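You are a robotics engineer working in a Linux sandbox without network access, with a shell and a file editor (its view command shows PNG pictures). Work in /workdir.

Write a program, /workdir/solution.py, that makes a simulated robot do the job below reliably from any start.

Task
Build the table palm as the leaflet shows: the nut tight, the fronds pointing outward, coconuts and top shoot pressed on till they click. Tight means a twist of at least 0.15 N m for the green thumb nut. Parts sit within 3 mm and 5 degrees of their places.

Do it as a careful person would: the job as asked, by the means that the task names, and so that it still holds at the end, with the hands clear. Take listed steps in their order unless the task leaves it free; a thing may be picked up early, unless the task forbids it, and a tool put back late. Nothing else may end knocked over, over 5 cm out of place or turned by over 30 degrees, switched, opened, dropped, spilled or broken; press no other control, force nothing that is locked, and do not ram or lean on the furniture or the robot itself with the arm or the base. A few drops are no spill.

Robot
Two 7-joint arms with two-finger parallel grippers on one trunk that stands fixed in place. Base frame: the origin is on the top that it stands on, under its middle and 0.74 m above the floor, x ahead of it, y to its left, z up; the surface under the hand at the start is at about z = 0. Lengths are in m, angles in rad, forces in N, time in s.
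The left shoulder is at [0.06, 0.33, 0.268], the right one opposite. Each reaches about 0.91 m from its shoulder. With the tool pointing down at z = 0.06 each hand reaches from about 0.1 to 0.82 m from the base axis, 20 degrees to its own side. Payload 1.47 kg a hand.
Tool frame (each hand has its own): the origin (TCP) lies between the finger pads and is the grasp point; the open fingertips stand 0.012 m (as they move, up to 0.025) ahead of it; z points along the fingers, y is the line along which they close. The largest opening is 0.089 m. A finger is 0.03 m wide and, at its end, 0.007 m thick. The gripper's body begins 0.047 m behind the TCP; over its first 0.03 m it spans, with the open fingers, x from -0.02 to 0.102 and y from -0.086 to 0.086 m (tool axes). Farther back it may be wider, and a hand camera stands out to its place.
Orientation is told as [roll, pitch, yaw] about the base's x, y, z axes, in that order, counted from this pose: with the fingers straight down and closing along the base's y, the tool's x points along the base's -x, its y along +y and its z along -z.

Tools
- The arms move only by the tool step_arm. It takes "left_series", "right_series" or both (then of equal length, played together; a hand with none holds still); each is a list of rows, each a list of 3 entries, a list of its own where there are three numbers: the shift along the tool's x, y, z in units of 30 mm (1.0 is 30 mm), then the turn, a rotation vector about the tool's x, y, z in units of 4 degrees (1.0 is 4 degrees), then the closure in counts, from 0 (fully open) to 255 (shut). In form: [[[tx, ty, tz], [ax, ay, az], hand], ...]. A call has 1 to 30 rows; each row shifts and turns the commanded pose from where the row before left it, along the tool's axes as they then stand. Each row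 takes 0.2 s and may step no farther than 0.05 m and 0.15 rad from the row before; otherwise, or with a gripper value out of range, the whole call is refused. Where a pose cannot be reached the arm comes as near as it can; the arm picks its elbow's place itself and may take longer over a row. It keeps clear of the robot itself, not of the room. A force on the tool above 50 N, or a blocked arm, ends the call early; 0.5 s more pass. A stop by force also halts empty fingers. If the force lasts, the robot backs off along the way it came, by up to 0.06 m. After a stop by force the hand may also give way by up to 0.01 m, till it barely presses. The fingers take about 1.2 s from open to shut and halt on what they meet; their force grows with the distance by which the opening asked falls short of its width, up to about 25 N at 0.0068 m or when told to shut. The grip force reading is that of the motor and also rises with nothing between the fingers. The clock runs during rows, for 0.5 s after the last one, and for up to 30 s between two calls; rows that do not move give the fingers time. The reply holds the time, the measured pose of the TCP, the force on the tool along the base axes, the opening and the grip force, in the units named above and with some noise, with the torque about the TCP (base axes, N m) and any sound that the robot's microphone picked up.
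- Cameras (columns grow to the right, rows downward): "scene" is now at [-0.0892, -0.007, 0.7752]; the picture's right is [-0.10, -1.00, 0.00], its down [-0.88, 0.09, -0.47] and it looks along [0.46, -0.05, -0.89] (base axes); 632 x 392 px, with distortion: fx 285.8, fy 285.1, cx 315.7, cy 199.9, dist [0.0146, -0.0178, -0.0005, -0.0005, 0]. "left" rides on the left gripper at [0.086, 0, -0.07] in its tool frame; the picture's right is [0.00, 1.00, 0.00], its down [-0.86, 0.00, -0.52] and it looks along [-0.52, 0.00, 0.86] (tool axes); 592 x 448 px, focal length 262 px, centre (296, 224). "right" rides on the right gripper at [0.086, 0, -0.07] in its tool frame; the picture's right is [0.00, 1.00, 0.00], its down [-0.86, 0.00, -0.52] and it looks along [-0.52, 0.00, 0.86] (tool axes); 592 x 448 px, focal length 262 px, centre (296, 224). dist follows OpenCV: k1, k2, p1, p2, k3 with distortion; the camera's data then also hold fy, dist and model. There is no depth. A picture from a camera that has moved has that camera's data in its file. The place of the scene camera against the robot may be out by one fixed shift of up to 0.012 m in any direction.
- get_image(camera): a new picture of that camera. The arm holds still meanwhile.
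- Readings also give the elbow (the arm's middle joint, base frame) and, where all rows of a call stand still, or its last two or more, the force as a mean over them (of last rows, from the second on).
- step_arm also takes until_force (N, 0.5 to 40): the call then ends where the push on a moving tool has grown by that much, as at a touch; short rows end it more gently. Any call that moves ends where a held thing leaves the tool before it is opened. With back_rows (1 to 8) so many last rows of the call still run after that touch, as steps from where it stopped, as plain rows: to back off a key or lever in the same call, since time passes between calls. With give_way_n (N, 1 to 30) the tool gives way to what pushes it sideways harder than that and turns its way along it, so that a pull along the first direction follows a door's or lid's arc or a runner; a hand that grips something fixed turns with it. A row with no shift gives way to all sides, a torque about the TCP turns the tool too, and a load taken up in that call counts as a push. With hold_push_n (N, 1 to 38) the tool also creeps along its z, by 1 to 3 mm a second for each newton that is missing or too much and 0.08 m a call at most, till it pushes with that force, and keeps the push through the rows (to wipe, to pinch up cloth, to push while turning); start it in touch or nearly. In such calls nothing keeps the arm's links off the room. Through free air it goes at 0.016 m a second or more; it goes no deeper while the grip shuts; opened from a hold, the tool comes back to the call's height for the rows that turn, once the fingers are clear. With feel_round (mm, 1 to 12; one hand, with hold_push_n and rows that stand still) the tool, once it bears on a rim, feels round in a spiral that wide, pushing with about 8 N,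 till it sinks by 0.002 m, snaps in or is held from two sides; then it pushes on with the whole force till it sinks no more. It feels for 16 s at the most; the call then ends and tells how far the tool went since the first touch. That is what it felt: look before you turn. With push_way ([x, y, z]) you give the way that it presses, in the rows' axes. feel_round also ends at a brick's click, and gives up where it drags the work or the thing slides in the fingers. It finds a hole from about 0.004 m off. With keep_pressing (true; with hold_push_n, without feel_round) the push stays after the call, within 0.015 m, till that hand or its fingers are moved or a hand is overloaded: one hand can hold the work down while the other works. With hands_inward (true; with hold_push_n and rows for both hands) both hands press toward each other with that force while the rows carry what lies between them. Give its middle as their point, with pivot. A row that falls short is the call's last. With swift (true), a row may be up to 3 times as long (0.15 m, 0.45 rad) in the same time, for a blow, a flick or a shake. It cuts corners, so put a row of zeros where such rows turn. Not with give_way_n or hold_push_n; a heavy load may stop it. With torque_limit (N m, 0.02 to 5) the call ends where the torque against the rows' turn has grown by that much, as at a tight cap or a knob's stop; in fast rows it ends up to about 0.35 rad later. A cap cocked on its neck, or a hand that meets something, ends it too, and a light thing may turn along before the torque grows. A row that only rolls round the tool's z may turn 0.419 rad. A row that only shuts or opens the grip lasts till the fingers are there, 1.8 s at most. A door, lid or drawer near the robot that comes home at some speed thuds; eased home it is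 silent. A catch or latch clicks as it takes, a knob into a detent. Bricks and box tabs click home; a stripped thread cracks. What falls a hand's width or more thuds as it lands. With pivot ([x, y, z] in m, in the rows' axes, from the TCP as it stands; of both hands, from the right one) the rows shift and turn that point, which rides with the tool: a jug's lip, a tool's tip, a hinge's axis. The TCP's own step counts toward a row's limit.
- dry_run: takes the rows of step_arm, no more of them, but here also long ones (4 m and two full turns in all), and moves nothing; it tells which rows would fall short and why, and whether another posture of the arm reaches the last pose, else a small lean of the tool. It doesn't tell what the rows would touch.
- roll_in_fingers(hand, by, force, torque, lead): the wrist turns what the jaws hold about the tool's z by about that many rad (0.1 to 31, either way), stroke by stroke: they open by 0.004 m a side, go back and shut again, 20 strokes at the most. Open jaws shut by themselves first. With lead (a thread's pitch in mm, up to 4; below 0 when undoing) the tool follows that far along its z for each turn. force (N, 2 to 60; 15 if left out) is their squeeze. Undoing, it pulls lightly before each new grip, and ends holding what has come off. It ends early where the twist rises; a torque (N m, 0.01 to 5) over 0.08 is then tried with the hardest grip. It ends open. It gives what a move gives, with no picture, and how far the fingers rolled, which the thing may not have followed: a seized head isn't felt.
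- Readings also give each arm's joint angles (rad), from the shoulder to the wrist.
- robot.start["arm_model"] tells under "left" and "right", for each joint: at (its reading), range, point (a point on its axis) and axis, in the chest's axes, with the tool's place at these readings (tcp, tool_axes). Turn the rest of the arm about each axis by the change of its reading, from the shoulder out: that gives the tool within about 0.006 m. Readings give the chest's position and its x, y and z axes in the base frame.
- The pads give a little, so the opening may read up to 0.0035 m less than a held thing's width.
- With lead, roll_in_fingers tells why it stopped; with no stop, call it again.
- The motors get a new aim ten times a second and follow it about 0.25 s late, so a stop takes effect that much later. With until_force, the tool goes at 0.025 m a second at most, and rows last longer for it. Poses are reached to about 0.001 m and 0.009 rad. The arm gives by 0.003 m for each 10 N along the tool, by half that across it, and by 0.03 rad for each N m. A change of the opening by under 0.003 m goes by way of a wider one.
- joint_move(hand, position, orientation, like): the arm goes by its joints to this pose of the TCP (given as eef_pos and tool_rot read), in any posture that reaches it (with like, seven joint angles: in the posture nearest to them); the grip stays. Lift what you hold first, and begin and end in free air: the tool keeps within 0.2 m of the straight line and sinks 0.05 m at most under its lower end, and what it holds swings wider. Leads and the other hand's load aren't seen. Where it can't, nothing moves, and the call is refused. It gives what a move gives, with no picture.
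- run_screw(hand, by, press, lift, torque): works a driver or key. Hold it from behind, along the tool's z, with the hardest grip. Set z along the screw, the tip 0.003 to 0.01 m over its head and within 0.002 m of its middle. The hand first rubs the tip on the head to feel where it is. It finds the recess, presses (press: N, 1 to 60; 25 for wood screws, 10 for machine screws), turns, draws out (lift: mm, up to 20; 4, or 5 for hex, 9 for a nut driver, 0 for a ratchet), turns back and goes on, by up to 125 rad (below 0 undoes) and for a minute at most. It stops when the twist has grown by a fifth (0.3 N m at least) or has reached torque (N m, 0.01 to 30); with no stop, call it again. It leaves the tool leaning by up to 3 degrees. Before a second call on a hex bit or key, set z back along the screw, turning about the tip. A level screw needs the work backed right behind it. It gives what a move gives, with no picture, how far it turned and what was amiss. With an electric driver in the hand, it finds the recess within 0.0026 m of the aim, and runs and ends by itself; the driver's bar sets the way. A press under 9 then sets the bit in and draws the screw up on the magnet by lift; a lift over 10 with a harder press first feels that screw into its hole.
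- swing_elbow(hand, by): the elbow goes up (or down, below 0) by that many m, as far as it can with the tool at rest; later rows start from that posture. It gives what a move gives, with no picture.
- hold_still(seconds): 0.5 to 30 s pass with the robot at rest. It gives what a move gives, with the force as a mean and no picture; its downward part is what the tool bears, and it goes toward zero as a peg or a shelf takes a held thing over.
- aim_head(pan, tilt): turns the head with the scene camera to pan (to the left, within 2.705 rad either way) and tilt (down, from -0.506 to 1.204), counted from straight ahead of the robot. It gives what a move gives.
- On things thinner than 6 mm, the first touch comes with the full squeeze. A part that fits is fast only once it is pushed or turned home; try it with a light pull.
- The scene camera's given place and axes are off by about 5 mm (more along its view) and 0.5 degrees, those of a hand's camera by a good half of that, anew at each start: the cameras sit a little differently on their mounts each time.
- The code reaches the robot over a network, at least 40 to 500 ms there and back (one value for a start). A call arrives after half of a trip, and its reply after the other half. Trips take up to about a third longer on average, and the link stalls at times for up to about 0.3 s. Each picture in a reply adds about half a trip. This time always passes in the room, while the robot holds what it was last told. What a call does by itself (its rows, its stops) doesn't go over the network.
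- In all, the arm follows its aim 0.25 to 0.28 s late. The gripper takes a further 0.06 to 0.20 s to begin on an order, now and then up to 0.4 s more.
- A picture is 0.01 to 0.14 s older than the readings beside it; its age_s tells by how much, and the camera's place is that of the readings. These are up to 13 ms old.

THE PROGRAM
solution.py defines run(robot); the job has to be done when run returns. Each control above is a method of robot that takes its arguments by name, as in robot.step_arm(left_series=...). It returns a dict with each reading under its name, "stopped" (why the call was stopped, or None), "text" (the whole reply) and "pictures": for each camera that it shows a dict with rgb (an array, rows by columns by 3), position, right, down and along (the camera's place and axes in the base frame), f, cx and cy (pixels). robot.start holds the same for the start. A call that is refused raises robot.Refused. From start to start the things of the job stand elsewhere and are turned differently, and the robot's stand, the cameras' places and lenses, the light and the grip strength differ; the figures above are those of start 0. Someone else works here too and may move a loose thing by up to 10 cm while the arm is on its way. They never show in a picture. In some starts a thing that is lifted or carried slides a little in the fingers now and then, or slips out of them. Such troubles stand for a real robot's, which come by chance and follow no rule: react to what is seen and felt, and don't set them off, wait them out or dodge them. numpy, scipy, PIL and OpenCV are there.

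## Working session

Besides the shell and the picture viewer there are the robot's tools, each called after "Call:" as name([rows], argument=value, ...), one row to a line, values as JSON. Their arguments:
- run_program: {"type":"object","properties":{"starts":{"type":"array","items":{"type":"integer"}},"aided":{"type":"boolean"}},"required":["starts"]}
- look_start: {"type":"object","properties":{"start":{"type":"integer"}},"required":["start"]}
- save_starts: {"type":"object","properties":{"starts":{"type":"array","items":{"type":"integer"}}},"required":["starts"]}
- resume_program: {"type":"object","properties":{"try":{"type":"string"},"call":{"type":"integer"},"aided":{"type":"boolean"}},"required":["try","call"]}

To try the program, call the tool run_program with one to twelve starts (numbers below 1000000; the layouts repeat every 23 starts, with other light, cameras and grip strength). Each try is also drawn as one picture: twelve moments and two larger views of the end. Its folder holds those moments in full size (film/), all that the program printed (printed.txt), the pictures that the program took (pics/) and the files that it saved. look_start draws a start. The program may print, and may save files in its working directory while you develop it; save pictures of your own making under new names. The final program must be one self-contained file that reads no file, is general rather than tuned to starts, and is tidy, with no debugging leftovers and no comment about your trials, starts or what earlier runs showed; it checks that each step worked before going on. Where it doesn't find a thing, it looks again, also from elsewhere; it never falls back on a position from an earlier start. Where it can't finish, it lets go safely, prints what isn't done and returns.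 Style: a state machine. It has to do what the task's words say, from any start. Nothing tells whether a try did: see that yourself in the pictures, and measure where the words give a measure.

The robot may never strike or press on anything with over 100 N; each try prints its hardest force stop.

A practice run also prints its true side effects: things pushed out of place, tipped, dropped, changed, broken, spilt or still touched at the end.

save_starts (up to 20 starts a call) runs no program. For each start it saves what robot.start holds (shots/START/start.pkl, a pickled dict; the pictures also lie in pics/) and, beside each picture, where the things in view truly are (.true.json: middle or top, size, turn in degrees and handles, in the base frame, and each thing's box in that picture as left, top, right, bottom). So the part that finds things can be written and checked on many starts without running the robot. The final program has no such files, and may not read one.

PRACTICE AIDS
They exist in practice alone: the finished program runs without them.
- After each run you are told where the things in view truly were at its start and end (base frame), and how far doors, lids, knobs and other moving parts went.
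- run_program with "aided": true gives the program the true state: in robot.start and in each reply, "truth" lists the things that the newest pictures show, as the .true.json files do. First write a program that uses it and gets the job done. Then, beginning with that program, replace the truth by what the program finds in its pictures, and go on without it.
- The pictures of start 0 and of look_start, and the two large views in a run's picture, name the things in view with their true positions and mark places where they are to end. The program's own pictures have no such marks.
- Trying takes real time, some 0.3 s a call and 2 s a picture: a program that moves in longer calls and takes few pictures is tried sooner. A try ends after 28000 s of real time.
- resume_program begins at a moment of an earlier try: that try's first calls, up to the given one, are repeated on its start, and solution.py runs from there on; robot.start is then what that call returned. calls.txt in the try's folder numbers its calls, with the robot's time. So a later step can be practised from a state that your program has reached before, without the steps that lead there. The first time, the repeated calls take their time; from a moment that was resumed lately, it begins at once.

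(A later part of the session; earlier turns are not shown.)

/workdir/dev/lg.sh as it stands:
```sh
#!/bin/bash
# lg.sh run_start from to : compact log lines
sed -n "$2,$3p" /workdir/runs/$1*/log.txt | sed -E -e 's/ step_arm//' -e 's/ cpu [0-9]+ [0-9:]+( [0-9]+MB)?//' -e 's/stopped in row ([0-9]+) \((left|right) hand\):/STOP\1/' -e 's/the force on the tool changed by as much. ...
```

```bash
cd /workdir/runs/027_start183/pics; python3 -c "
import cv2,numpy as np
n=['820','825','830','837','854','858','863','868']
ims=[cv2.imread(f'{k}_right.png') for k in n]
ims=[cv2.resize(i[0:448,146:446],None,fx=1.1,fy=1.1) for i in ims]
cv2.imwrite('/workdir/v/a.png',np.vstack([np.hstack(ims[:4]),np.hstack(ims[4:])]))
"; cat /workdir/dev/src/b_arm.py
```

```text
# ---------------------------------------------------------------- arms

OPEN, SHUT = 0.0885, 0.0
ROWS_PER_CALL = 30
HIGH = 0.4
PLAIN_RANGE = np.array([[-4, 4], [-1.2, 4], [-4, 4], [0.45, 4], [-2.35, 2.35], [0.1, 4], [-2.95, 2.95]])


def fingertip(gap):
    """How far the fingertips stand ahead of the TCP at this opening."""
    return np.interp(gap, [0, .008, .019, .037, .054, .072, .0885],
                     [.0238, .0243, .0244, .0236, .0214, .0175, .0113])


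class Arm:
    """One arm: its kinematics, the pose it was last told, and its moves."""

    def __init__(self, robot, side):
        self.robot, self.side, self.readings = robot, side, robot.start
        model = robot.start["arm_model"][side]
        chest = frame(robot.start["chest position"], np.transpose(robot.start["chest axes"]))
        self.rest = np.array(model["at"])
        self.limits = np.clip(model["range"], PLAIN_RANGE[:, :1], PLAIN_RANGE[:, 1:])
        self.axes = unit(np.array(model["axis"]) @ chest[:3, :3].T)
        self.pivots = carry(chest, model["point"])
        self.rest_pose = chest @ frame(model["tcp"], Rotation.from_matrix(np.transpose(model["tool_axes"])).as_matrix())
        self.shoulder = self.pivots[0]
        self.outward = np.sign(self.shoulder[1])
        self.bias = np.zeros(3)
        self.mount = np.eye(4)
        self.closure, self.heard = 0, []
        self.aim, self.aim_weight = self.pose, 1

    @property
    def pose(self):
        axes = Rotation.from_euler("xyz", self.readings[self.side + "_tool_rot"]).as_matrix()
        return frame(self.bias + self.readings[self.side + "_eef_pos"], axes @ DOWNWARD)

    @property
    def joints(self):
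        return np.array(self.readings[self.side + "_joint angles"])

    @property
    def gap(self):
        return self.readings[self.side + "_finger_gap"]

    @property
    def force(self):
        return np.array(self.readings[self.side + "_ft_force"])

    @property
    def twist(self):
        return self.polar(self.pose, self.joints[6])[3]

    @property
    def drift(self):
        """How far the joints have wandered from the plain posture, in which the elbow is on top."""
        return np.abs(self.joints - self.postures(self.pose[None])[0][0])[[2, 4, 5]].max()

    @property
    def parking(self):
        return self.from_polar(0.46, self.outward * 70 * DEG, HIGH)

    @property
    def parked(self):
        return norm(self.aim[:3, 3] - self.parking[:3, 3]) < 0.03

    def chain(self, joints):
        """Tool poses, joint axes and joint pivots for a stack of postures."""
        link = np.tile(np.eye(4), (len(joints), 1, 1))
        axes, pivots = [], []
        for axis, pivot, angles in zip(self.axes, self.pivots, (joints - self.rest).T):
            axes.append(link[:, :3, :3] @ axis)
            pivots.append(carry(link, pivot))
            hinge = np.tile(np.eye(4), (len(joints), 1, 1))
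            hinge[:, :3, :3] = Rotation.from_rotvec(np.outer(angles, axis)).as_matrix()
            hinge[:, :3, 3] = pivot - hinge[:, :3, :3] @ pivot
            link = link @ hinge
        return link @ self.rest_pose, np.stack(axes, 1), np.stack(pivots, 1)

    def links(self, joints):
        """Points along the forearm and the wrist, for a stack of postures."""
        poses, _, pivots = self.chain(joints)
        share = np.linspace(0, 1, 8)[:, None, None]
        spans = [(pivots[:, 3], pivots[:, 5]), (pivots[:, 5], poses[:, :3, 3] - 0.25 * poses[:, :3, 2])]
        return np.concatenate([start + share * (end - start) for start, end in spans]).swapaxes(0, 1)

    def postures(self, poses):
        """The plain postures for a stack of tool poses, and each one's room to its limits (below 0: out of reach)."""
        wrists = poses[:, :3, 3] - 0.15 * poses[:, :3, 2] - self.shoulder
        bearing = heading(wrists)
        twist = wrap(tool_angles(poses)[0] - bearing)
        lean = np.arcsin(np.clip(np.sum(poses[:, :2, 2] * unit(wrists[:, :2]), axis=1), -1, 1))
        zero = np.zeros(len(poses))
        lift = np.interp(norm(wrists[:, :2]), [0.2, 0.45, 0.72], [-0.5, 0.2, 0.9])
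        bend = np.interp(norm(wrists[:, :2]), [0.2, 0.45, 0.72], [2.9, 2.2, 1.0])
        joints = np.c_[-self.outward * bearing, lift, zero, bend, zero, np.pi - lift - bend - lean,
                       self.outward * twist]
        free = [0, 1, 3, 4, 5, 6]
        for _ in range(14):
            reached, axes, pivots = self.chain(joints)
            error = np.c_[poses[:, :3, 3] - reached[:, :3, 3],
                          0.3 * spin(poses[:, :3, :3] @ np.swapaxes(reached[:, :3, :3], 1, 2))]
            levers = np.concatenate([np.cross(axes, reached[:, None, :3, 3] - pivots), 0.3 * axes], 2)[:, free]
            normal = levers @ np.swapaxes(levers, 1, 2) + 1e-4 * np.eye(6)
            step = np.linalg.solve(normal, levers @ error[..., None])[..., 0]
            joints[:, free] += step / np.maximum(1, np.abs(step).max(1) / 0.5)[:, None]
        room = np.minimum(joints - self.limits[:, 0], self.limits[:, 1] - joints)
        return joints, np.where(norm(error) < 1 * MM, room.min(1), -1.0)

    def polar(self, pose, wound=None):
        """Radius, bearing and height about the shoulder, the hand's twist against that bearing, tilt and roll."""
        offset = pose[:3, 3] - self.shoulder
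        yaw, tilt, roll = tool_angles(pose)
        twist = yaw - heading(offset)
        near = 0.0 if wound is None else self.outward * wound
        return np.array([norm(offset[:2]), heading(offset), pose[2, 3], near + wrap(twist - near), tilt, roll])

    def from_polar(self, radius, bearing, height, twist=0.0, tilt=0.0, roll=0.0):
        x, y = self.shoulder[:2] + radius * np.array([np.cos(bearing), np.sin(bearing)])
        return tool_pose((x, y, height), bearing + twist, tilt, roll)

    def sweep(self, stations):
        """Poses that lead round the shoulder from one polar station through the others."""
        poses = []
        for start, end in zip(stations, stations[1:]):
            change = end - start
            length = norm(np.array([change[0], change[1] * max(start[0], end[0]), change[2]]))
            turning = max(abs(change[1] + change[3]), abs(change[3]), abs(change[1])) + norm(change[4:])
            count = int(max(1, np.ceil(length / 0.034), np.ceil(turning / 0.135)))
            poses += [self.from_polar(*(start + change * k / count)) for k in range(1, count + 1)]
        return poses

    def arc(self, goal):
        """Poses that lead to goal without winding the wrist past its ends."""
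        return self.sweep([self.polar(self.aim, self.joints[6]), self.polar(goal)])

    def rows(self, poses, start=None):
        rows, before = [], self.aim if start is None else start
        for pose in poses:
            step = inverse(before) @ pose
            rows.append([(step[:3, 3] / 0.03).tolist(), (spin(step) / (4 * DEG)).tolist(), self.closure])
            before = pose
        return rows

    def reaches(self, poses):
        """Whether the robot itself says that it can follow these poses."""
        stride = int(np.ceil(len(poses) / ROWS_PER_CALL))
        reply = self.robot.dry_run(**{self.side + "_series": self.rows(poses[::-1][::stride][::-1])})
        return not reply.get(self.side + " hand would fall short")

    def note(self, reply, aim=None):
        """Takes a reply in; without `aim` the commanded pose is unknown and is taken from the readings."""
        self.readings = reply
        self.heard += re.findall(r"\w+", " ".join(re.findall(r"heard:(.*)", reply["text"])))
        if aim is None:
            self.aim, self.aim_weight = self.pose, 1
        else:
            self.aim = aim
        return reply

    def play(self, poses, settle=1, **options):
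        """Follows the poses, a row each; gives the last reply."""
        poses = list(poses) + [poses[-1]] * settle
        for begin in range(0, len(poses), ROWS_PER_CALL):
            part = poses[begin:begin + ROWS_PER_CALL]
            reply = self.robot.step_arm(**{self.side + "_series": self.rows(part)}, **options)
            if spoilt(reply) or "hold_push_n" in options or "give_way_n" in options:
                return self.note(reply)
            self.note(reply, part[-1])
        if settle > 1 and norm(self.force) < 2.5:
            self.aim_weight = min(self.aim_weight + 1, 8)
            self.aim = nudged(self.aim, difference(self.pose, self.aim) / self.aim_weight)
        return reply

    def swing_to(self, goal):
        """Goes to goal by the joints, into the plain posture; where the robot finds no such way, round the shoulder."""
        orientation = Rotation.from_matrix(goal[:3, :3] @ DOWNWARD).as_euler("xyz")
        try:
            return self.note(self.robot.joint_move(hand=self.side, position=(goal[:3, 3] - self.bias).tolist(),
                                                   orientation=orientation.tolist(),
                                                   like=self.postures(goal[None])[0][0].tolist()))
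        except self.robot.Refused:
            return self.play(self.arc(goal))

    def glide(self, goal, step=0.03, **options):
        return self.play(straight(self.aim, goal, step), **options)

    def close_in(self, goal, force=5):
        """Goes straight to goal, the last bit from where the tool is measured to be. False if it meets something."""
        way = self.aim[:3, 3] - goal[:3, 3]
        for pose in (shift(*unit(way) * min(norm(way), 4 * MM)) @ goal, goal):
            reply = self.glide(pose, 5 * MM, settle=2, until_force=force)
            if spoilt(reply):
                return False
            self.aim = self.pose
        return True

    def move_by(self, way, step=0.01, **options):
        return self.glide(shift(*way) @ self.aim, step, **options)

    def roll(self, angle, rate, **options):
        """Turns the tool about its own z by `rate` a row."""
        count = max(1, int(np.ceil(abs(angle) / rate)))
        return self.play([self.aim @ turn(z=angle * k / count) for k in range(1, count + 1)], **options)

    def set_gap(self, gap):
        self.closure = 255 if gap <= SHUT else int(np.clip(round((0.0905 - gap) / 0.000358), 0, 255))
        return self.play([self.aim], settle=0)

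    def load(self):
        """The weight that hangs on the tool."""
        force = self.play([self.aim] * 15, settle=0).get(self.side + "_mean force", np.zeros(3))
        log("load", force)  #D
        return -force[2]

    def look(self):
        view = View(self.robot.get_image(camera=self.side)["pictures"][self.side], self)
        correction = 0.6 * np.clip(view.tool[:3, 3] - self.pose[:3, 3], -1.5 * MM, 1.5 * MM)
        self.bias, self.aim = self.bias + correction, shift(*correction) @ self.aim
        return view


def spoilt(reply):
    """Whether a move was stopped or fell short."""
    return bool(reply["stopped"]) or "out of reach" in reply["text"]


def play_together(paths, settle=1):
    """Moves both arms at once, each along its own poses."""
    length = max(len(poses) for poses in paths.values()) + settle
    paths = {arm: list(poses) + [poses[-1]] * (length - len(poses)) for arm, poses in paths.items()}
    for begin in range(0, length, ROWS_PER_CALL):
        parts = {arm: poses[begin:begin + ROWS_PER_CALL] for arm, poses in paths.items()}
        reply = next(iter(paths)).robot.step_arm(**{arm.side + "_series": arm.rows(parts[arm]) for arm in paths})
        for arm in paths:
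            arm.note(reply, None if spoilt(reply) else parts[arm][-1])
        if spoilt(reply):
            return False
    return True
```

View /workdir/v/a.png

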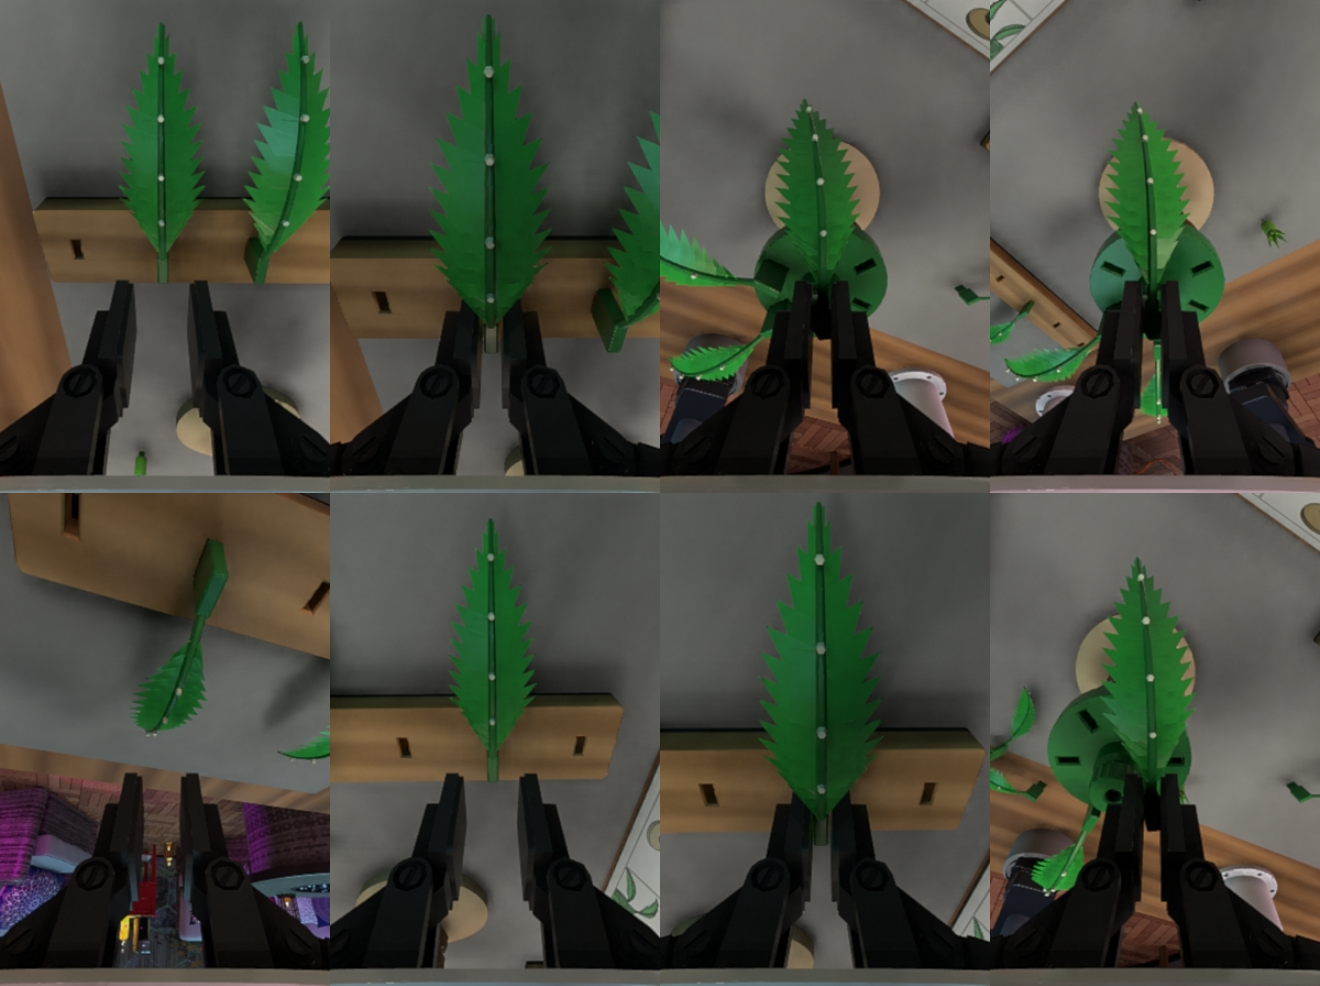

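```bash
cd /workdir/dev; for r in 180 174 177 164 183; do echo "#### $r"; grep -n -a TROUBLE ../runs/027_start$r/log.txt | head -4; done; ./lg.sh 027_start183 325 385 170
```

```text
#### 180
303:!! TROUBLE Setback('the small ring is not as it was seen')
1002:!! TROUBLE Setback('the part did not go in')
1089:!! TROUBLE Setback('the part did not go in')
1099:!! TROUBLE Setback('something is in the way')
#### 174
828:!! TROUBLE Setback('the grip failed')
981:!! TROUBLE Setback('the grip failed')
#### 177
535:!! TROUBLE Setback('stopped on the way')
#### 164
647:!! TROUBLE Setback('no way to take the frond')
#### 183
354:!! TROUBLE Setback('the part did not go in')
777:!! TROUBLE Setback('no way there')
799:!! TROUBLE Setback('the part did not come up')
1005:!! TROUBLE Setback('the part did not go in')
 #267 445.8 {uf: 5} r n3 [0.3214 -0.0256 0.2236] F[0.2 0.1 0.0] M[-0.02 -0.02 0.0] g0.0321/27 
== enter small ring call 267
over seat [-0. -0. 87.7 2.3 -3. 4.9]
 #268 447.9 {uf: 4} r n13 [0.3221 -0.0271 0.2173] F[-0.9 0.4 0.1] M[-0.02 0.04 -0.02] g0.0321/28 STOP7 the force on the tool changed by as muc 
 sunk [ 0.6 -1.5 81.4 2.7 -1.3 4. ]
 #269 449.4 {uf: 9} r n8 [0.3222 -0.0271 0.2173] F[-0.1 -0.8 0.3] M[0.02 0.01 0.0] g0.0321/28 STOP5 the force on the tool changed by as muc 
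 sunk [ 0.7 -1.5 81.4 1.8 -1.1 4. ]
 #270 450.8 r n4 [0.3216 -0.022 0.2216] F[0.0 -0.2 0.3] M[-0.02 0.03 0.03] g0.0321/28 
 #271 452.6 {uf: 4} r n11 [0.3211 -0.022 0.2173] F[-0.4 -0.1 1.3] M[0.0 0.03 -0.02] g0.0321/28 STOP6 the force on the tool changed by as muc 
 sunk [-0.4 3.3 81.5 -6.4 -0.7 -4.1]
 #272 454.0 r n4 [0.3215 -0.0278 0.2226] F[-0.7 0.3 -0.6] M[0.01 -0.03 0.04] g0.0321/28 
 #273 455.8 {uf: 4} r n12 [0.3219 -0.0267 0.2174] F[0.4 0.4 1.1] M[0.0 0.05 0.0] g0.0321/28 STOP6 the force on the tool changed by as muc 
 sunk [ 0.5 -1.1 81.5 3.5 -2.4 3.4]
 #274 457.2 r n4 [0.3212 -0.0247 0.2217] F[0.9 0.4 0.1] M[-0.02 -0.03 -0.01] g0.0321/28 
 #275 459.2 {uf: 4} r n11 [0.3199 -0.0241 0.2175] F[-0.3 -0.6 0.5] M[-0.01 0.04 0.0] g0.0321/27 STOP7 the force on the tool changed by as muc 
 sunk [-1.8 1.5 81.6 4.5 5.5 -5.7]
 #276 460.6 r n4 [0.3239 -0.0245 0.2225] F[0.1 -0.8 -0.4] M[0.0 -0.03 0.01] g0.0321/28 
 #277 462.3 {uf: 4} r n12 [0.3233 -0.0246 0.2172] F[-0.3 0.3 -0.7] M[0.02 0.02 0.0] g0.0321/28 STOP5 the force on the tool changed by as muc 
 sunk [ 1.9 0.8 81.3 -3. -3.5 3.9]
 #278 463.6 r n4 [0.3201 -0.0253 0.2233] F[0.2 0.4 0.3] M[0.03 -0.01 0.0] g0.0321/28 
 #279 465.7 {uf: 4} r n12 [0.3202 -0.0273 0.2162] F[0.6 -0.4 0.2] M[-0.03 0.04 0.0] g0.0321/28 STOP7 the force on the tool changed by as muc 
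 sunk [-1.2 -1.9 80.3 -3. -3.5 3.9]
 #280 467.5 {uf: 9} r n8 [0.3203 -0.0276 0.2159] F[-0.3 -1.2 -0.1] M[0.0 -0.03 0.02] g0.0321/28 STOP6 the force on the tool changed by as muc 
 sunk [-1.1 -2.2 80. -3. -3.5 3.9]
 #281 468.9 r n4 [0.3228 -0.0261 0.2207] F[-0.1 0.3 -1.0] M[0.01 0.02 0.01] g0.0321/28 
 #282 470.6 {uf: 4} r n11 [0.3214 -0.0254 0.2173] F[0.4 -0.5 0.7] M[-0.01 0.0 0.0] g0.0321/28 STOP6 the force on the tool changed by as muc 
 sunk [-0.3 0.1 81.4 -0.7 5.1 -4.8]
== back_out small ring call 282
 #283 472.8 r n8 [0.3238 -0.0258 0.2487] F[0.6 -0.2 0.4] M[0.03 0.01 0.01] g0.0321/28 
!! TROUBLE Setback('the part did not go in')
== recover small ring call 283
 #284 473.8 r n2 [0.3238 -0.0259 0.2486] F[0.0 -0.3 0.2] M[-0.02 0.0 0.02] g0.0321/28 
== proceed small ring call 284
step mount:r 2.7 a-31/6 open 49 at [320. -30. 104.] tool [ 45. -28. 0.] out None
== bring small ring call 284
 #286 475.8 r n6 [0.3252 -0.0275 0.2489] F[0.2 0.1 0.2] M[-0.01 0.02 0.0] g0.0321/28 
in hand 0.89/0.89/0.50 [ 0. -0.1 0.2 0.1 0.2 -0.2]
target 0.77/0.75 [ 0.5 -0.3 -0. 0. -0. -0.2]
 #288 478.0 {uf: 5} r n7 [0.3244 -0.0281 0.2264] F[-0.2 0.2 -0.6] M[-0.02 -0.02 0.01] g0.0321/28 
 #289 479.2 {uf: 5} r n3 [0.3231 -0.0264 0.2225] F[-0.3 -0.3 -0.3] M[-0.02 0.0 0.03] g0.0321/28 
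== enter small ring call 289
over seat [-0.5 0.4 86.8 -2.5 0.4 2. ]
 #290 481.3 {uf: 4} r n12 [0.3236 -0.0252 0.2174] F[0.0 -0.2 0.8] M[0.01 0.02 0.01] g0.0321/28 STOP7 the force on the tool changed by as muc 
 sunk [ 0. 1.6 81.7 -2.5 0.4 2. ]
 #291 482.9 {uf: 9} r n8 [0.3235 -0.0262 0.2172] F[-0.2 0.3 1.0] M[0.02 -0.02 0.02] g0.0321/28 STOP5 the force on the tool changed by as muc 
 sunk [-0.1 0.6 81.5 -2.5 0.4 2. ]
 #292 484.4 r n4 [0.3253 -0.0256 0.2216] F[-0.2 0.2 -0.4] M[0.02 0.02 0.02] g0.0321/28 
 #293 486.0 {uf: 4} r n11 [0.3249 -0.0255 0.2174] F[0.1 -0.2 0.5] M[0.01 0.01 0.0] g0.0321/28 STOP5 the force on the tool changed by as muc 
 sunk [ 1.3 1.6 81.7 6.9 -0.2 -8.2]
 #294 487.4 r n4 [0.3226 -0.0281 0.2217] F[0.0 0.3 -0.6] M[-0.02 0.0 0.05] g0.0321/28 
 #295 489.4 {uf: 4} r n11 [0.3214 -0.0288 0.2155] F[-0.3 0.1 0.8] M[-0.02 0.0 -0.02] g0.0321/28 STOP7 the force on the tool changed by as muc 
 sunk [-2.1 -2. 79.8 -1.1 -1. 2. ]
 #296 490.8 {uf: 9} r n7 [0.3215 -0.0288 0.2157] F[-0.3 0.0 1.6] M[0.01 0.01 0.01] g0.0321/28 STOP4 the force on the tool changed by as muc 
 sunk [-2. -2. 80. -1.1 -1. 2. ]
 #297 492.2 r n4 [0.3249 -0.0234 0.2219] F[0.1 -0.1 1.1] M[0.01 0.0 0.03] g0.0321/28 
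 #298 494.0 {uf: 4} r n11 [0.3239 -0.0245 0.2172] F[-0.8 -0.2 -0.3] M[-0.01 0.0 -0.02] g0.0321/28 STOP6 the force on the tool changed by as muc 
 sunk [ 0.4 2.3 81.5 -1.1 -1. 2. ]
 #299 495.4 r n4 [0.3253 -0.0273 0.2217] F[0.5 -0.2 -0.2] M[0.01 -0.02 -0.02] g0.0321/28 
 #300 497.3 {uf: 4} r n11 [0.325 -0.0261 0.2173] F[1.0 0.5 0.8] M[-0.03 0.02 -0.01] g0.0321/28 STOP6 the force on the tool changed by as muc 
 sunk [ 1.5 0.7 81.6 -1.1 -1. 2. ]
 #301 498.7 r n4 [0.322 -0.0266 0.222] F[-0.2 0.0 -0.3] M[0.0 0.03 0.0] g0.0321/28 
```

```bash
cd /workdir/dev; ./lg.sh 027_start183 300 326 170; echo ...;  ./lg.sh 027_start183 385 415 170
```

```text
 #248 418.8 r n15 [0.2336 -0.2544 0.0686] F[-0.5 0.0 -0.4] M[0.0 0.0 0.03] g0.0419/0 
 #251 422.9 r n16 [0.2521 -0.2214 0.0732] F[-0.1 0.4 -0.1] M[-0.02 -0.01 -0.03] g0.0419/0 
locate 0.98 survey 1.08
== plan small ring call 252
== take small ring call 252
step take:r 1.9 a-31/6 > mount:r 1.4 a-31/6 open 49 at [ 259. -247. -0.] tool [ 34. -31. 0.] out [-0. 0. 0.04]
 #253 426.0 r n1 [0.2522 -0.2209 0.0732] F[0.3 -0.6 0.1] M[0.0 0.01 -0.01] g0.0486/0 
 #255 430.3 r n18 [0.2605 -0.2434 0.0713] F[0.2 0.3 -1.1] M[-0.01 -0.03 0.05] g0.0486/0 
hover 0.71
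 refit [ 0. 0.1 -0. -0. -0. 0.1]
 #257 433.1 {uf: 5} r n10 [0.2614 -0.2451 0.0355] F[-0.1 0.3 1.0] M[0.03 -0.03 0.03] g0.0486/0 
 #258 434.3 {uf: 5} r n3 [0.2616 -0.2426 0.0311] F[-0.1 -0.3 0.4] M[0.0 -0.02 -0.03] g0.0486/0 
 #259 435.7 r n1 [0.2614 -0.2425 0.0311] F[-0.1 -0.4 0.0] M[-0.02 -0.02 0.0] g0.0321/28 
 #260 436.5 r n1 [0.2614 -0.2425 0.0311] F[-0.3 0.3 0.8] M[-0.03 0.04 0.0] g0.0321/28 
gap 32.1 of 34.8 [-0.4 0.9 -0.1 -7.5 -2.8 5.2]
in hand 0.50/0.47/0.00 [1. 0.1 0.4 0.3 0. 0. ]
== lift small ring call 261
 #262 438.5 r n6 [0.2608 -0.2429 0.0717] F[0.1 -0.5 0.0] M[0.01 -0.01 -0.01] g0.0321/28 
== proceed small ring call 262
step mount:r 0.9 a-31/6 open 49 at [320. -30. 104.] tool [ 75. -31. -0.] out None
== bring small ring call 262
 #264 442.3 r n15 [0.3197 -0.0269 0.2514] F[-0.2 -0.1 0.5] M[0.01 -0.01 -0.01] g0.0321/28 
in hand 0.85/0.65/0.50 [-1. -0.2 1.4 0.1 -3.2 0. ]
target 0.75/0.74 [ 0.1 0.1 -0. 0. -0. -0.2]
 #266 444.6 {uf: 5} r n7 [0.3209 -0.0256 0.2278] F[0.1 0.4 -0.8] M[0.02 -0.01 0.01] g0.0321/28 
 #267 445.8 {uf: 5} r n3 [0.3214 -0.0256 0.2236] F[0.2 0.1 0.0] M[-0.02 -0.02 0.0] g0.0321/27 
== enter small ring call 267
...
 #301 498.7 r n4 [0.322 -0.0266 0.222] F[-0.2 0.0 -0.3] M[0.0 0.03 0.0] g0.0321/28 
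 #302 500.6 {uf: 4} r n12 [0.3216 -0.0268 0.2172] F[-0.4 -0.2 0.7] M[-0.05 0.01 0.04] g0.0321/28 STOP7 the force on the tool changed by as muc 
 sunk [-1.9 0. 81.5 -1.1 -1. 2. ]
 #303 502.0 r n4 [0.3248 -0.0283 0.2208] F[0.4 0.8 0.2] M[0.0 -0.02 0.01] g0.0321/28 
 #304 503.9 {uf: 4} r n11 [0.325 -0.0286 0.2171] F[0.0 -0.8 1.2] M[-0.02 0.0 -0.02] g0.0321/28 STOP7 the force on the tool changed by as muc 
 sunk [ 1.2 -1.6 81.4 2.4 6.7 -7.2]
 #305 505.3 r n4 [0.3244 -0.0239 0.2221] F[-0.1 -0.1 0.0] M[-0.04 -0.02 0.0] g0.0321/28 
 #306 507.0 {uf: 4} r n12 [0.3241 -0.0244 0.2172] F[0.4 0.4 0.8] M[0.03 0.0 0.0] g0.0321/28 STOP5 the force on the tool changed by as muc 
 sunk [ 0.6 2.4 81.5 -0.3 -1.7 2. ]
 #307 508.4 r n4 [0.3256 -0.0257 0.2227] F[-0.4 0.1 0.0] M[0.01 0.01 -0.01] g0.0321/28 
 #308 510.3 {uf: 4} r n12 [0.3257 -0.0251 0.2173] F[-0.3 -0.2 0.9] M[-0.01 0.02 -0.01] g0.0321/28 STOP6 the force on the tool changed by as muc 
 sunk [ 2.2 1.7 81.6 -0.3 -1.7 2. ]
 #309 511.7 r n4 [0.3213 -0.0287 0.222] F[-0.5 0.2 -0.3] M[0.02 -0.02 0.0] g0.0321/29 
 #310 514.7 {uf: 4} r n12 [0.3206 -0.0295 0.2084] F[0.1 0.0 -0.8] M[0.01 0.01 0.0] g0.0321/29 
 sunk [-2.9 -2.7 72.7 -0.3 -1.7 2. ]
entered at peck 9 [ 3. -1.5]
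== seat small ring call 310
 #311 518.0 {uf: 12} r n14 [0.3206 -0.0294 0.1399] F[-2.7 -3.0 1.1] M[-0.1 0.07 0.03] g0.0321/28 
 sunk [-3. -2.7 4.2 -3.9 1.8 2. ]
 #312 520.6 {uf: 4} r n10 [0.3204 -0.0292 0.1341] F[-0.8 -2.7 0.9] M[-0.09 0.04 0.0] g0.0321/28 
 sunk [-3.1 -2.4 -1.6 -1.7 -1.6 0.5]
 #313 522.6 {uf: 10} r n7 [0.3205 -0.0292 0.1336] F[-0.7 -0.7 1.4] M[-0.02 0.02 -0.04] g0.0321/28 STOP7 the force on the tool changed by as muc 
 sunk [-3.1 -2.4 -2.1 -3.2 1.1 2. ]
 #314 523.8 r n1 [0.3204 -0.0294 0.1333] F[-0.6 0.0 -0.4] M[0.02 -0.01 -0.01] g0.0417/0 
 #315 525.0 r n3 [0.3205 -0.0294 0.1448] F[0.4 -0.8 0.0] M[0.05 0.0 0.04] g0.0417/0 
 #316 526.6 r n5 [0.3204 -0.0286 0.1724] F[0.4 0.0 0.2] M[0.0 0.0 0.01] g0.0417/0 
== check small ring call 316
sighting small ring 0.52 [-0.4 0. -1.6 0.2 0.1 -2.7]
== choose small ring call 317
== locate_palm small ring call 317
 #319 528.8 r n6 [0.309 -0.0393 0.1904] F[0.8 -0.4 0.9] M[0.01 0.0 0.03] g0.0417/0 
```

```bash
cd /workdir/dev; for r in ../runs/02[57]_*; do echo -n "$(basename $r): "; grep -a "^entered" $r/log.txt | awk '{printf "%s ", $4}'; echo; done
```

```text
025_start140: 2 0 0 0 0 0 0 0 0 0 0 0 0 0 1 0 0 2 0 0 0 0 
025_start141: 0 0 0 0 0 0 0 0 0 0 0 0 0 0 0 0 0 
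025_start143: 0 0 0 0 0 0 0 0 0 0 0 0 0 0 0 0 0 
025_start144: 0 0 0 0 0 0 0 0 0 0 0 0 1 0 0 0 0 1 0 2 0 
025_start145: 0 0 0 0 0 0 0 0 0 0 0 0 0 0 0 0 0 0 0 
025_start148: 0 0 0 0 4 0 0 0 0 0 0 0 0 2 0 0 0 0 0 
025_start149: 0 0 0 2 0 0 0 0 0 0 0 0 0 0 0 0 0 0 0 
025_start150: 0 0 0 0 0 0 0 0 0 0 0 0 2 0 0 
025_start151: 0 0 0 3 0 0 0 0 0 0 0 0 0 0 0 0 0 
027_start161: 0 0 0 0 0 0 0 0 0 0 0 0 0 0 1 2 0 0 0 
027_start164: 0 0 0 0 0 0 0 0 0 0 0 0 0 0 0 0 0 0 0 
027_start166: 0 0 0 0 0 0 0 0 0 0 0 0 0 0 0 0 0 0 0 
027_start173: 0 0 0 0 0 0 0 0 0 0 0 0 0 0 0 0 0 2 0 
027_start174: 0 0 0 0 0 0 0 0 0 0 0 4 3 0 0 0 0 0 0 
027_start177: 0 0 0 0 0 0 0 0 0 0 0 0 0 0 0 0 0 0 0 
027_start178: 0 0 0 0 0 0 0 0 0 0 0 0 0 0 0 0 0 0 0 
027_start179: 0 0 0 0 0 0 0 0 0 0 0 0 0 0 0 0 0 0 0 
027_start180: 0 0 0 0 0 0 0 0 0 0 0 0 0 0 0 0 0 0 0 
027_start181: 0 0 0 0 0 0 0 0 0 0 0 0 0 0 0 0 0 0 0 
027_start182: 0 0 0 
027_start183: 0 3 0 0 0 9 0 0 2 0 0 0 2 0 
```

```bash
cd /workdir/dev; ./lg.sh 027_start180 965 1140 160 | grep -v "^ #.* n[0-9]* .*g0.0[0-9]*/0 $" | cut -c1-160
```

```text
 #726 1259.6 l n23 [0.3487 0.4609 0.2334] F[-0.9 -0.5 -0.8] M[0.0 0.01 -0.02] g0.0092/28 
in hand 0.04/0.05/0.35 [ 0. 0. 0. -0. -0. -0.]
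target 0.56/0.56 [ 0.1 0. 0. -0. 0. -0. ]
 #728 1262.3 {uf: 5} l n7 [0.3505 0.4615 0.2127] F[0.0 0.0 2.9] M[-0.02 -0.01 0.01] g0.0092/28 
 #729 1263.6 {uf: 5} l n3 [0.352 0.461 0.2096] F[4.0 -1.3 4.4] M[-0.08 -0.12 -0.02] g0.0092/28 
== enter frond call 729
over seat [ 1.2 -0.3 17.3 -0.5 -9.2 -3.6]
 #730 1265.5 {uf: 4} l n13 [0.3523 0.461 0.2047] F[0.6 0.3 0.6] M[-0.02 0.0 0.0] g0.0074/27 STOP6 force
 sunk [ 1.7 -0.3 12.4 0.6 -12.6 -3.6]
 #731 1267.2 {uf: 9} l n10 [0.3534 0.4615 0.2034] F[0.1 0.6 0.0] M[0.02 0.01 0.01] g0.0074/28 STOP6 force
 sunk [ 2.8 0.2 11.1 0.6 -12.6 -3.6]
 #732 1268.7 l n4 [0.3528 0.4609 0.2074] F[-0.1 0.4 -0.4] M[0.0 -0.01 0.01] g0.0074/28 
 #733 1270.5 {uf: 4} l n11 [0.3524 0.4603 0.2032] F[0.0 -0.5 0.4] M[-0.03 0.0 -0.01] g0.0074/28 STOP6 force
 sunk [ 1.2 -1. 10.9 -0. 0. -3.6]
 #734 1272.3 {uf: 9} l n9 [0.3532 0.4605 0.2022] F[0.0 -0.4 -0.2] M[0.02 0.0 -0.03] g0.0074/28 STOP6 force
 sunk [ 2.1 -0.8 9.9 -0.5 -1.9 -5.6]
 #735 1273.7 l n4 [0.3504 0.4614 0.2097] F[3.3 -1.1 0.6] M[-0.02 -0.07 -0.03] g0.0074/28 
 #736 1275.0 {uf: 4} l n13 [0.3496 0.4616 0.2101] F[3.0 -0.7 0.9] M[0.02 -0.08 -0.02] g0.0074/28 STOP3 force
 sunk [-1.4 0.4 17.8 3. -4. 5.4]
 #737 1276.4 l n4 [0.351 0.4622 0.212] F[-0.1 -0.8 -2.6] M[-0.02 -0.02 -0.01] g0.0074/28 
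 #738 1278.1 {uf: 4} l n15 [0.3519 0.4627 0.2088] F[0.6 -0.9 -0.1] M[-0.01 -0.03 0.01] g0.0074/28 STOP5 force
 sunk [ 0.5 1.3 16.5 -1.5 5.6 3.4]
 #739 1280.7 {uf: 9} l n12 [0.3531 0.4616 0.202] F[3.5 -0.5 0.1] M[-0.02 -0.09 -0.01] g0.0074/28 STOP10 the force on the tool changed by as muc 
 sunk [ 2.1 0.3 9.7 1.1 -3.4 1.4]
 #740 1282.1 l n4 [0.3512 0.4612 0.2133] F[2.8 -0.1 -1.2] M[0.01 -0.1 -0.01] g0.0074/28 
 #741 1284.1 {uf: 4} l n15 [0.3512 0.4607 0.2083] F[1.3 -2.1 0.5] M[-0.03 -0.05 0.02] g0.0074/27 STOP6 force
 sunk [-0.3 -0.7 16. -2.9 8.1 2.4]
 #742 1286.7 {uf: 9} l n12 [0.3523 0.4599 0.2013] F[4.7 -0.8 0.0] M[-0.04 -0.12 -0.03] g0.0074/28 STOP10 the force on the tool changed by as muc 
 sunk [ 1.3 -1.5 9. -1.1 -3.9 0.4]
 #743 1288.1 l n4 [0.3483 0.4628 0.2111] F[4.0 -3.9 -3.0] M[-0.11 -0.18 0.05] g0.0074/27 
 #744 1289.7 {uf: 4} l n14 [0.3496 0.4627 0.2099] F[3.7 -2.5 0.6] M[-0.08 -0.09 0.01] g0.0074/27 STOP5 force
 sunk [-1.7 1.1 17.6 -6.2 3.8 -1.6]
 #745 1291.1 l n4 [0.3483 0.4617 0.2109] F[4.3 0.8 -5.8] M[0.03 -0.22 -0.03] g0.0074/28 
 #746 1292.6 {uf: 4} l n14 [0.3493 0.4612 0.2101] F[2.1 0.2 0.3] M[0.0 -0.06 -0.01] g0.0074/28 STOP4 force
 sunk [-2. -0.1 17.8 0.8 2.9 -3.6]
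== back_out frond call 746
 #747 1294.4 l n6 [0.3486 0.4613 0.2349] F[-0.7 -0.9 -0.7] M[0.01 0.02 0.0] g0.0069/27 
!! TROUBLE Setback('the part did not go in')
== recover frond call 747
 #748 1295.5 l n2 [0.3486 0.4612 0.2347] F[-0.6 0.1 -0.1] M[0.01 -0.03 0.0] g0.0069/28 
== proceed frond call 748
step mount:l 4.1 b0/0 open 23 at [350. 461. 152.] tool [-16. 0. -0.] out None
== bring frond call 748
 #750 1297.3 l n5 [0.3503 0.4613 0.2346] F[0.4 0.4 -0.2] M[0.0 0.0 0.0] g0.0069/28 
in hand 0.06/0.02/0.35 [ 0. 0. -0. -0. 0. -0.]
target 0.59/0.58 [0.3 0. 0. 0. 0. 0.7]
 #752 1300.0 {uf: 5} l n7 [0.3506 0.4612 0.2118] F[0.0 1.0 -1.5] M[-0.01 0.01 0.0] g0.0069/27 
 #753 1301.2 {uf: 5} l n3 [0.3512 0.4613 0.209] F[0.7 0.5 1.2] M[-0.04 -0.01 0.02] g0.0069/28 
== enter frond call 753
over seat [-0. 0. 17. 1.4 4.8 -3.6]
 #754 1303.2 {uf: 4} l n13 [0.3522 0.4604 0.2026] F[2.3 -2.2 0.2] M[-0.05 -0.07 -0.01] g0.0069/28 STOP7 force
 sunk [ 1.1 -0.9 10.5 -0. 0. -3.6]
 #755 1304.8 {uf: 9} l n8 [0.3524 0.4605 0.2024] F[0.1 -0.8 0.7] M[-0.04 0.02 -0.02] g0.0069/28 STOP4 force
 sunk [ 1.3 -0.8 10.4 0.5 1.9 -3.6]
 #756 1306.2 l n4 [0.3526 0.4614 0.2069] F[1.1 0.5 -0.5] M[-0.06 -0.05 0.02] g0.0069/28 
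 #757 1307.9 {uf: 4} l n11 [0.3524 0.461 0.2024] F[1.3 -0.7 1.0] M[0.01 -0.01 0.0] g0.0069/28 STOP5 force
 sunk [ 1.4 -0.3 10.3 -0.5 -1.9 -3.6]
 #758 1309.3 l n4 [0.351 0.4619 0.2088] F[4.8 -2.5 3.2] M[-0.09 -0.12 0.05] g0.0069/27 
 #759 1310.7 {uf: 4} l n13 [0.3503 0.4621 0.2095] F[2.5 -0.6 1.1] M[0.02 -0.08 -0.02] g0.0069/28 STOP3 force
 sunk [ -0.3 0.9 17.4 1.8 -11.9 -5.6]
 #760 1312.1 l n4 [0.3502 0.4637 0.2113] F[0.5 -0.7 -1.7] M[-0.01 -0.01 -0.01] g0.0069/28 
 #761 1313.8 {uf: 4} l n14 [0.3519 0.4631 0.2087] F[-0.2 -0.8 -0.2] M[0.0 -0.02 0.05] g0.0069/27 STOP5 force
 sunk [ 0.3 1.6 16.7 -3.5 13.4 5.5]
 #762 1315.2 l n4 [0.3506 0.4593 0.2128] F[0.1 -0.4 0.6] M[-0.01 0.04 0.02] g0.0069/27 
 #763 1317.2 {uf: 4} l n15 [0.3517 0.4594 0.2072] F[1.0 -1.1 -0.2] M[-0.04 -0.03 0.0] g0.0069/28 STOP7 force
 sunk [ 0.7 -2. 15.1 -2.5 -1.4 3.4]
 #764 1319.5 {uf: 9} l n11 [0.3516 0.4588 0.2021] F[0.8 -0.8 -0.4] M[0.02 0.0 -0.01] g0.0069/28 STOP8 force
 sunk [ 0.7 -2.5 10. 0.2 -3.2 5.4]
 #765 1320.9 l n4 [0.3504 0.4625 0.2127] F[3.8 -2.9 -0.1] M[-0.1 -0.13 0.02] g0.0069/27 
 #766 1322.5 {uf: 4} l n15 [0.3502 0.4638 0.2102] F[-0.3 -0.7 -0.1] M[-0.01 0.02 0.0] g0.0069/28 STOP5 force
 sunk [-0.8 2.5 18.1 1.4 -2.5 -4.6]
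 #767 1323.9 l n4 [0.3491 0.4605 0.2117] F[3.8 2.3 -4.5] M[0.02 -0.21 -0.07] g0.0069/28 
 #768 1325.7 {uf: 4} l n14 [0.3492 0.4599 0.2095] F[1.0 0.2 -0.3] M[0.02 0.01 0.0] g0.0069/28 STOP6 force
 sunk [-2.1 -1.4 17.5 -0.6 5.4 3.4]
 #769 1327.1 l n4 [0.3539 0.4618 0.2131] F[-0.3 0.2 -0.1] M[0.01 -0.01 0.01] g0.0069/27 
 #770 1329.8 {uf: 4} l n15 [0.3539 0.4621 0.2022] F[0.3 -0.9 0.2] M[-0.01 0.01 -0.01] g0.0069/27 STOP10 the force on the tool changed by as muc 
 sunk [ 3. 1. 10.1 5.5 -2.6 -4.6]
 #771 1331.5 {uf: 9} l n8 [0.3545 0.4624 0.2016] F[0.7 -0.3 -0.4] M[-0.02 0.0 0.04] g0.0069/27 STOP5 force
 sunk [ 3.6 1.3 9.5 5.5 -2.6 -4.6]
 #772 1333.0 l n4 [0.3529 0.4593 0.2134] F[0.2 -0.9 0.0] M[0.02 0.0 0.0] g0.0069/28 
 #773 1335.8 {uf: 4} l n16 [0.3528 0.4586 0.2019] F[-0.6 -0.9 1.6] M[0.0 0.0 0.0] g0.0069/27 STOP11 the force on the tool changed by as muc 
 sunk [ 1.7 -2.8 9.8 -1.9 0.5 3.4]
 #774 1337.4 {uf: 9} l n8 [0.3532 0.4588 0.2015] F[0.6 1.0 1.0] M[-0.02 0.03 -0.01] g0.0069/28 STOP5 force
 sunk [ 2.1 -2.6 9.4 -1.9 0.5 3.4]
 #775 1338.8 l n4 [0.3506 0.462 0.214] F[5.7 -2.6 -0.7] M[-0.09 -0.14 0.05] g0.0069/27 
 #776 1340.7 {uf: 4} l n16 [0.3496 0.4635 0.2098] F[2.5 -0.8 0.4] M[-0.01 -0.08 0.0] g0.0069/28 STOP6 force
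 sunk [-1.1 2.2 17.7 1.4 -9.7 1.4]
 #777 1342.1 l n4 [0.3467 0.4611 0.2114] F[3.3 1.7 -4.9] M[0.07 -0.22 -0.07] g0.0069/28 
 #778 1343.7 {uf: 4} l n14 [0.3486 0.4612 0.2101] F[4.9 0.1 -1.4] M[0.01 -0.2 -0.03] g0.0069/28 STOP4 force
 sunk [-2.3 -0.3 18. -5.2 -3.7 -1.6]
 #779 1345.1 l n4 [0.3494 0.4624 0.2104] F[2.8 -3.5 -5.4] M[-0.11 -0.21 0.03] g0.0069/28 
 #780 1346.9 {uf: 4} l n14 [0.3506 0.4634 0.2101] F[0.5 -0.3 0.8] M[0.01 -0.02 -0.05] g0.0069/28 STOP6 force
 sunk [-1.1 2.1 18.1 -1. 14.8 -3.6]
 #781 1348.3 l n4 [0.3497 0.4599 0.2111] F[4.1 2.4 -4.2] M[0.0 -0.13 0.0] g0.0069/27 
 #782 1350.4 {uf: 4} l n14 [0.3507 0.459 0.2079] F[0.0 -0.9 1.1] M[-0.02 -0.01 0.02] g0.0069/28 STOP7 force
 sunk [-0.3 -2.2 15.8 2.9 -0.8 5.4]
 #783 1352.3 {uf: 9} l n12 [0.3511 0.4584 0.2073] F[3.0 -0.4 0.0] M[0.0 -0.05 0.03] g0.0069/28 STOP6 force
 sunk [ 0.4 -2.6 15.2 8.3 -7.5 3.4]
 #784 1353.7 l n4 [0.3528 0.4611 0.2127] F[0.4 -0.1 -0.3] M[0.0 0.01 0.0] g0.0069/28 
 #785 1356.2 {uf: 4} l n15 [0.3531 0.4606 0.2016] F[-0.2 -0.4 0.5] M[-0.02 0.04 0.0] g0.0069/28 STOP9 force
 sunk [ 1.9 -1. 9.6 -8.1 4.3 3.4]
 #786 1357.8 {uf: 9} l n8 [0.3534 0.461 0.2014] F[-0.1 -0.4 0.7] M[0.03 0.03 -0.01] g0.0069/28 STOP5 force
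 sunk [ 2.2 -0.6 9.4 -6.2 3.8 3.4]
 #787 1359.3 l n4 [0.3492 0.4612 0.2138] F[6.6 -1.8 0.2] M[-0.04 -0.18 0.02] g0.0069/27 
 #788 1361.2 {uf: 4} l n16 [0.3492 0.4616 0.2099] F[3.0 -0.8 -0.8] M[-0.04 -0.15 -0.04] g0.0069/27 STOP6 force
 sunk [-1.5 0.6 17.8 6.7 -9.2 -7.6]
 #789 1362.6 l n4 [0.3513 0.4631 0.2107] F[-0.1 -2.0 -4.4] M[-0.04 -0.06 0.02] g0.0069/27 
 #790 1364.6 {uf: 4} l n14 [0.3526 0.4646 0.208] F[2.1 -1.0 1.0] M[-0.04 0.02 0.02] g0.0069/28 STOP7 force
 sunk [ 1.1 3.1 16. -4. 11.5 1.4]
 #791 1367.2 {uf: 9} l n12 [0.3538 0.4631 0.2013] F[4.4 -1.0 0.2] M[-0.03 -0.15 -0.02] g0.0069/28 STOP10 the force on the tool changed by as muc 
 sunk [ 2.6 1.7 9.3 -2.3 2.7 0.4]
 #792 1368.6 l n4 [0.3498 0.4598 0.2112] F[3.8 3.0 -3.6] M[0.07 -0.19 -0.05] g0.0069/28 
 #793 1370.7 {uf: 4} l n14 [0.351 0.459 0.2073] F[1.7 0.0 1.3] M[-0.05 -0.01 0.01] g0.0069/28 STOP7 force
 sunk [-0.3 -2.5 15.3 -5.4 6.7 -0.6]
 #794 1373.2 {uf: 9} l n12 [0.3517 0.4586 0.2014] F[3.5 -1.2 0.5] M[-0.07 -0.07 0.0] g0.0069/28 STOP10 the force on the tool changed by as muc 
 sunk [ 0.4 -2.9 9.4 -5.7 5.7 -0.6]
 #795 1374.7 l n4 [0.3478 0.4629 0.2112] F[3.4 -3.5 -3.6] M[-0.12 -0.14 0.03] g0.0069/28 
 #796 1376.2 {uf: 4} l n14 [0.3501 0.4636 0.2099] F[2.9 -0.8 -0.4] M[-0.04 -0.12 -0.01] g0.0069/28 STOP4 force
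 sunk [-0.7 2.3 17.8 0.3 -6.3 1.4]
 #797 1377.6 l n4 [0.3464 0.4607 0.2113] F[4.6 1.7 -4.1] M[0.05 -0.22 -0.04] g0.0069/27 
 #798 1379.2 {uf: 4} l n14 [0.3491 0.461 0.2101] F[6.3 0.4 -2.3] M[0.04 -0.19 -0.03] g0.0069/28 STOP5 force
 sunk [-2. -0. 18.1 7.3 0. -1.6]
== back_out frond call 798
 #799 1381.0 l n6 [0.3465 0.4607 0.2349] F[-0.6 -0.2 0.2] M[0.02 -0.03 0.01] g0.0069/28 
!! TROUBLE Setback('the part did not go in')
== recover frond call 799
 #800 1382.0 l n2 [0.3465 0.4605 0.2347] F[0.5 0.5 0.3] M[-0.01 -0.02 0.02] g0.0069/28 
== proceed frond call 800
step put down:l 1.7 b0/0 open 23 at [254. 209. 1.] tool [-20. -12. -0.] out None
== put_down frond call 800
 #802 1386.3 l n17 [0.2584 0.2041 0.0688] F[-0.5 -0.5 0.2] M[-0.02 -0.03 0.02] g0.0071/27 
in hand 0.40/0.07/0.35 [ 0.7 0.2 -0.3 0. -14.4 -0.8]
 #804 1388.5 {uf: 3} l n7 [0.2591 0.204 0.0676] F[0.2 -0.4 -0.1] M[-0.01 -0.05 -0.04] g0.0071/27 STOP2 force
 #805 1389.7 l n3 [0.2598 0.2035 0.0884] F[-0.8 0.7 0.2] M[0.03 -0.01 -0.02] g0.0071/28 
!! TROUBLE Setback('something is in the way')
== recover frond call 805
 #806 1390.8 l n2 [0.2597 0.2035 0.0882] F[-0.3 -0.1 0.3] M[-0.01 -0.01 -0.01] g0.0071/27 
== proceed frond call 806
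step put down:l 3.3 b0/0 open 23 at [ 77. 636. 1.] tool [-60. 3. 1.] out None
== put_down frond call 806
 #808 1398.4 l n30 [0.1064 0.627 0.067] F[0.1 -0.5 0.5] M[0.0 -0.01 0.0] g0.0060/28 
 #809 1400.3 l n3 [0.0793 0.6335 0.0663] F[0.2 -0.2 0.1] M[0.02 -0.02 0.03] g0.0060/27 
in hand 0.23/0.11/0.35 [ 1.8 0.3 0.3 -0.1 -2.3 -0.2]
 #811 1402.3 {uf: 3} l n6 [0.0783 0.6346 0.0514] F[0.5 0.5 0.3] M[0.02 -0.01 -0.01] g0.0060/27 STOP5 force
== choose frond call 814
== locate_palm frond call 814
 #817 1412.1 joint_move {'hand': 'left' 'position': [0.40344012732476836 0.5717722373544947 0.399697715517632] 'orientation': [0.0 0.0 2.3038346126325138] 'like
palm 0.50 [ 0.4 -0.9 0. -0. 0. 0.2]
== choose frond call 826
== locate frond call 826
 #832 1439.1 joint_move {'hand': 'left' 'position': [0.11701300958086688 0.7465333159772399 0.39963733792688266] 'orientation': [0.0 0.0 -2.7227136331111543] 'l
locate 0.60 survey 0.58
== plan frond call 835
== take frond call 835
step take:l 3.0 a-32/10 > mount:l 2.6 a-32/10 open 20 at [ 77. 635. 1.] tool [119. -20. -1.] out [0.0004 0.0002 0.04 ]
hover 0.78
 refit [ 0. -0.1 0.1 0.1 -0.1 0.1]
 #842 1454.1 l n1 [0.0809 0.6286 0.055] F[1.0 -0.7 -0.1] M[0.02 0.02 -0.01] g0.0061/28 
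 #843 1454.9 l n1 [0.0809 0.6286 0.055] F[-0.3 0.2 -0.8] M[-0.02 0.01 0.01] g0.0061/27 
gap 6.1 of 5.8 [-0. -0.7 0.2 5.5 0.3 4.6]
in hand 0.68/0.72/0.00 [-0.1 0.2 -0.3 -0.1 0.8 0. ]
== lift frond call 844
```

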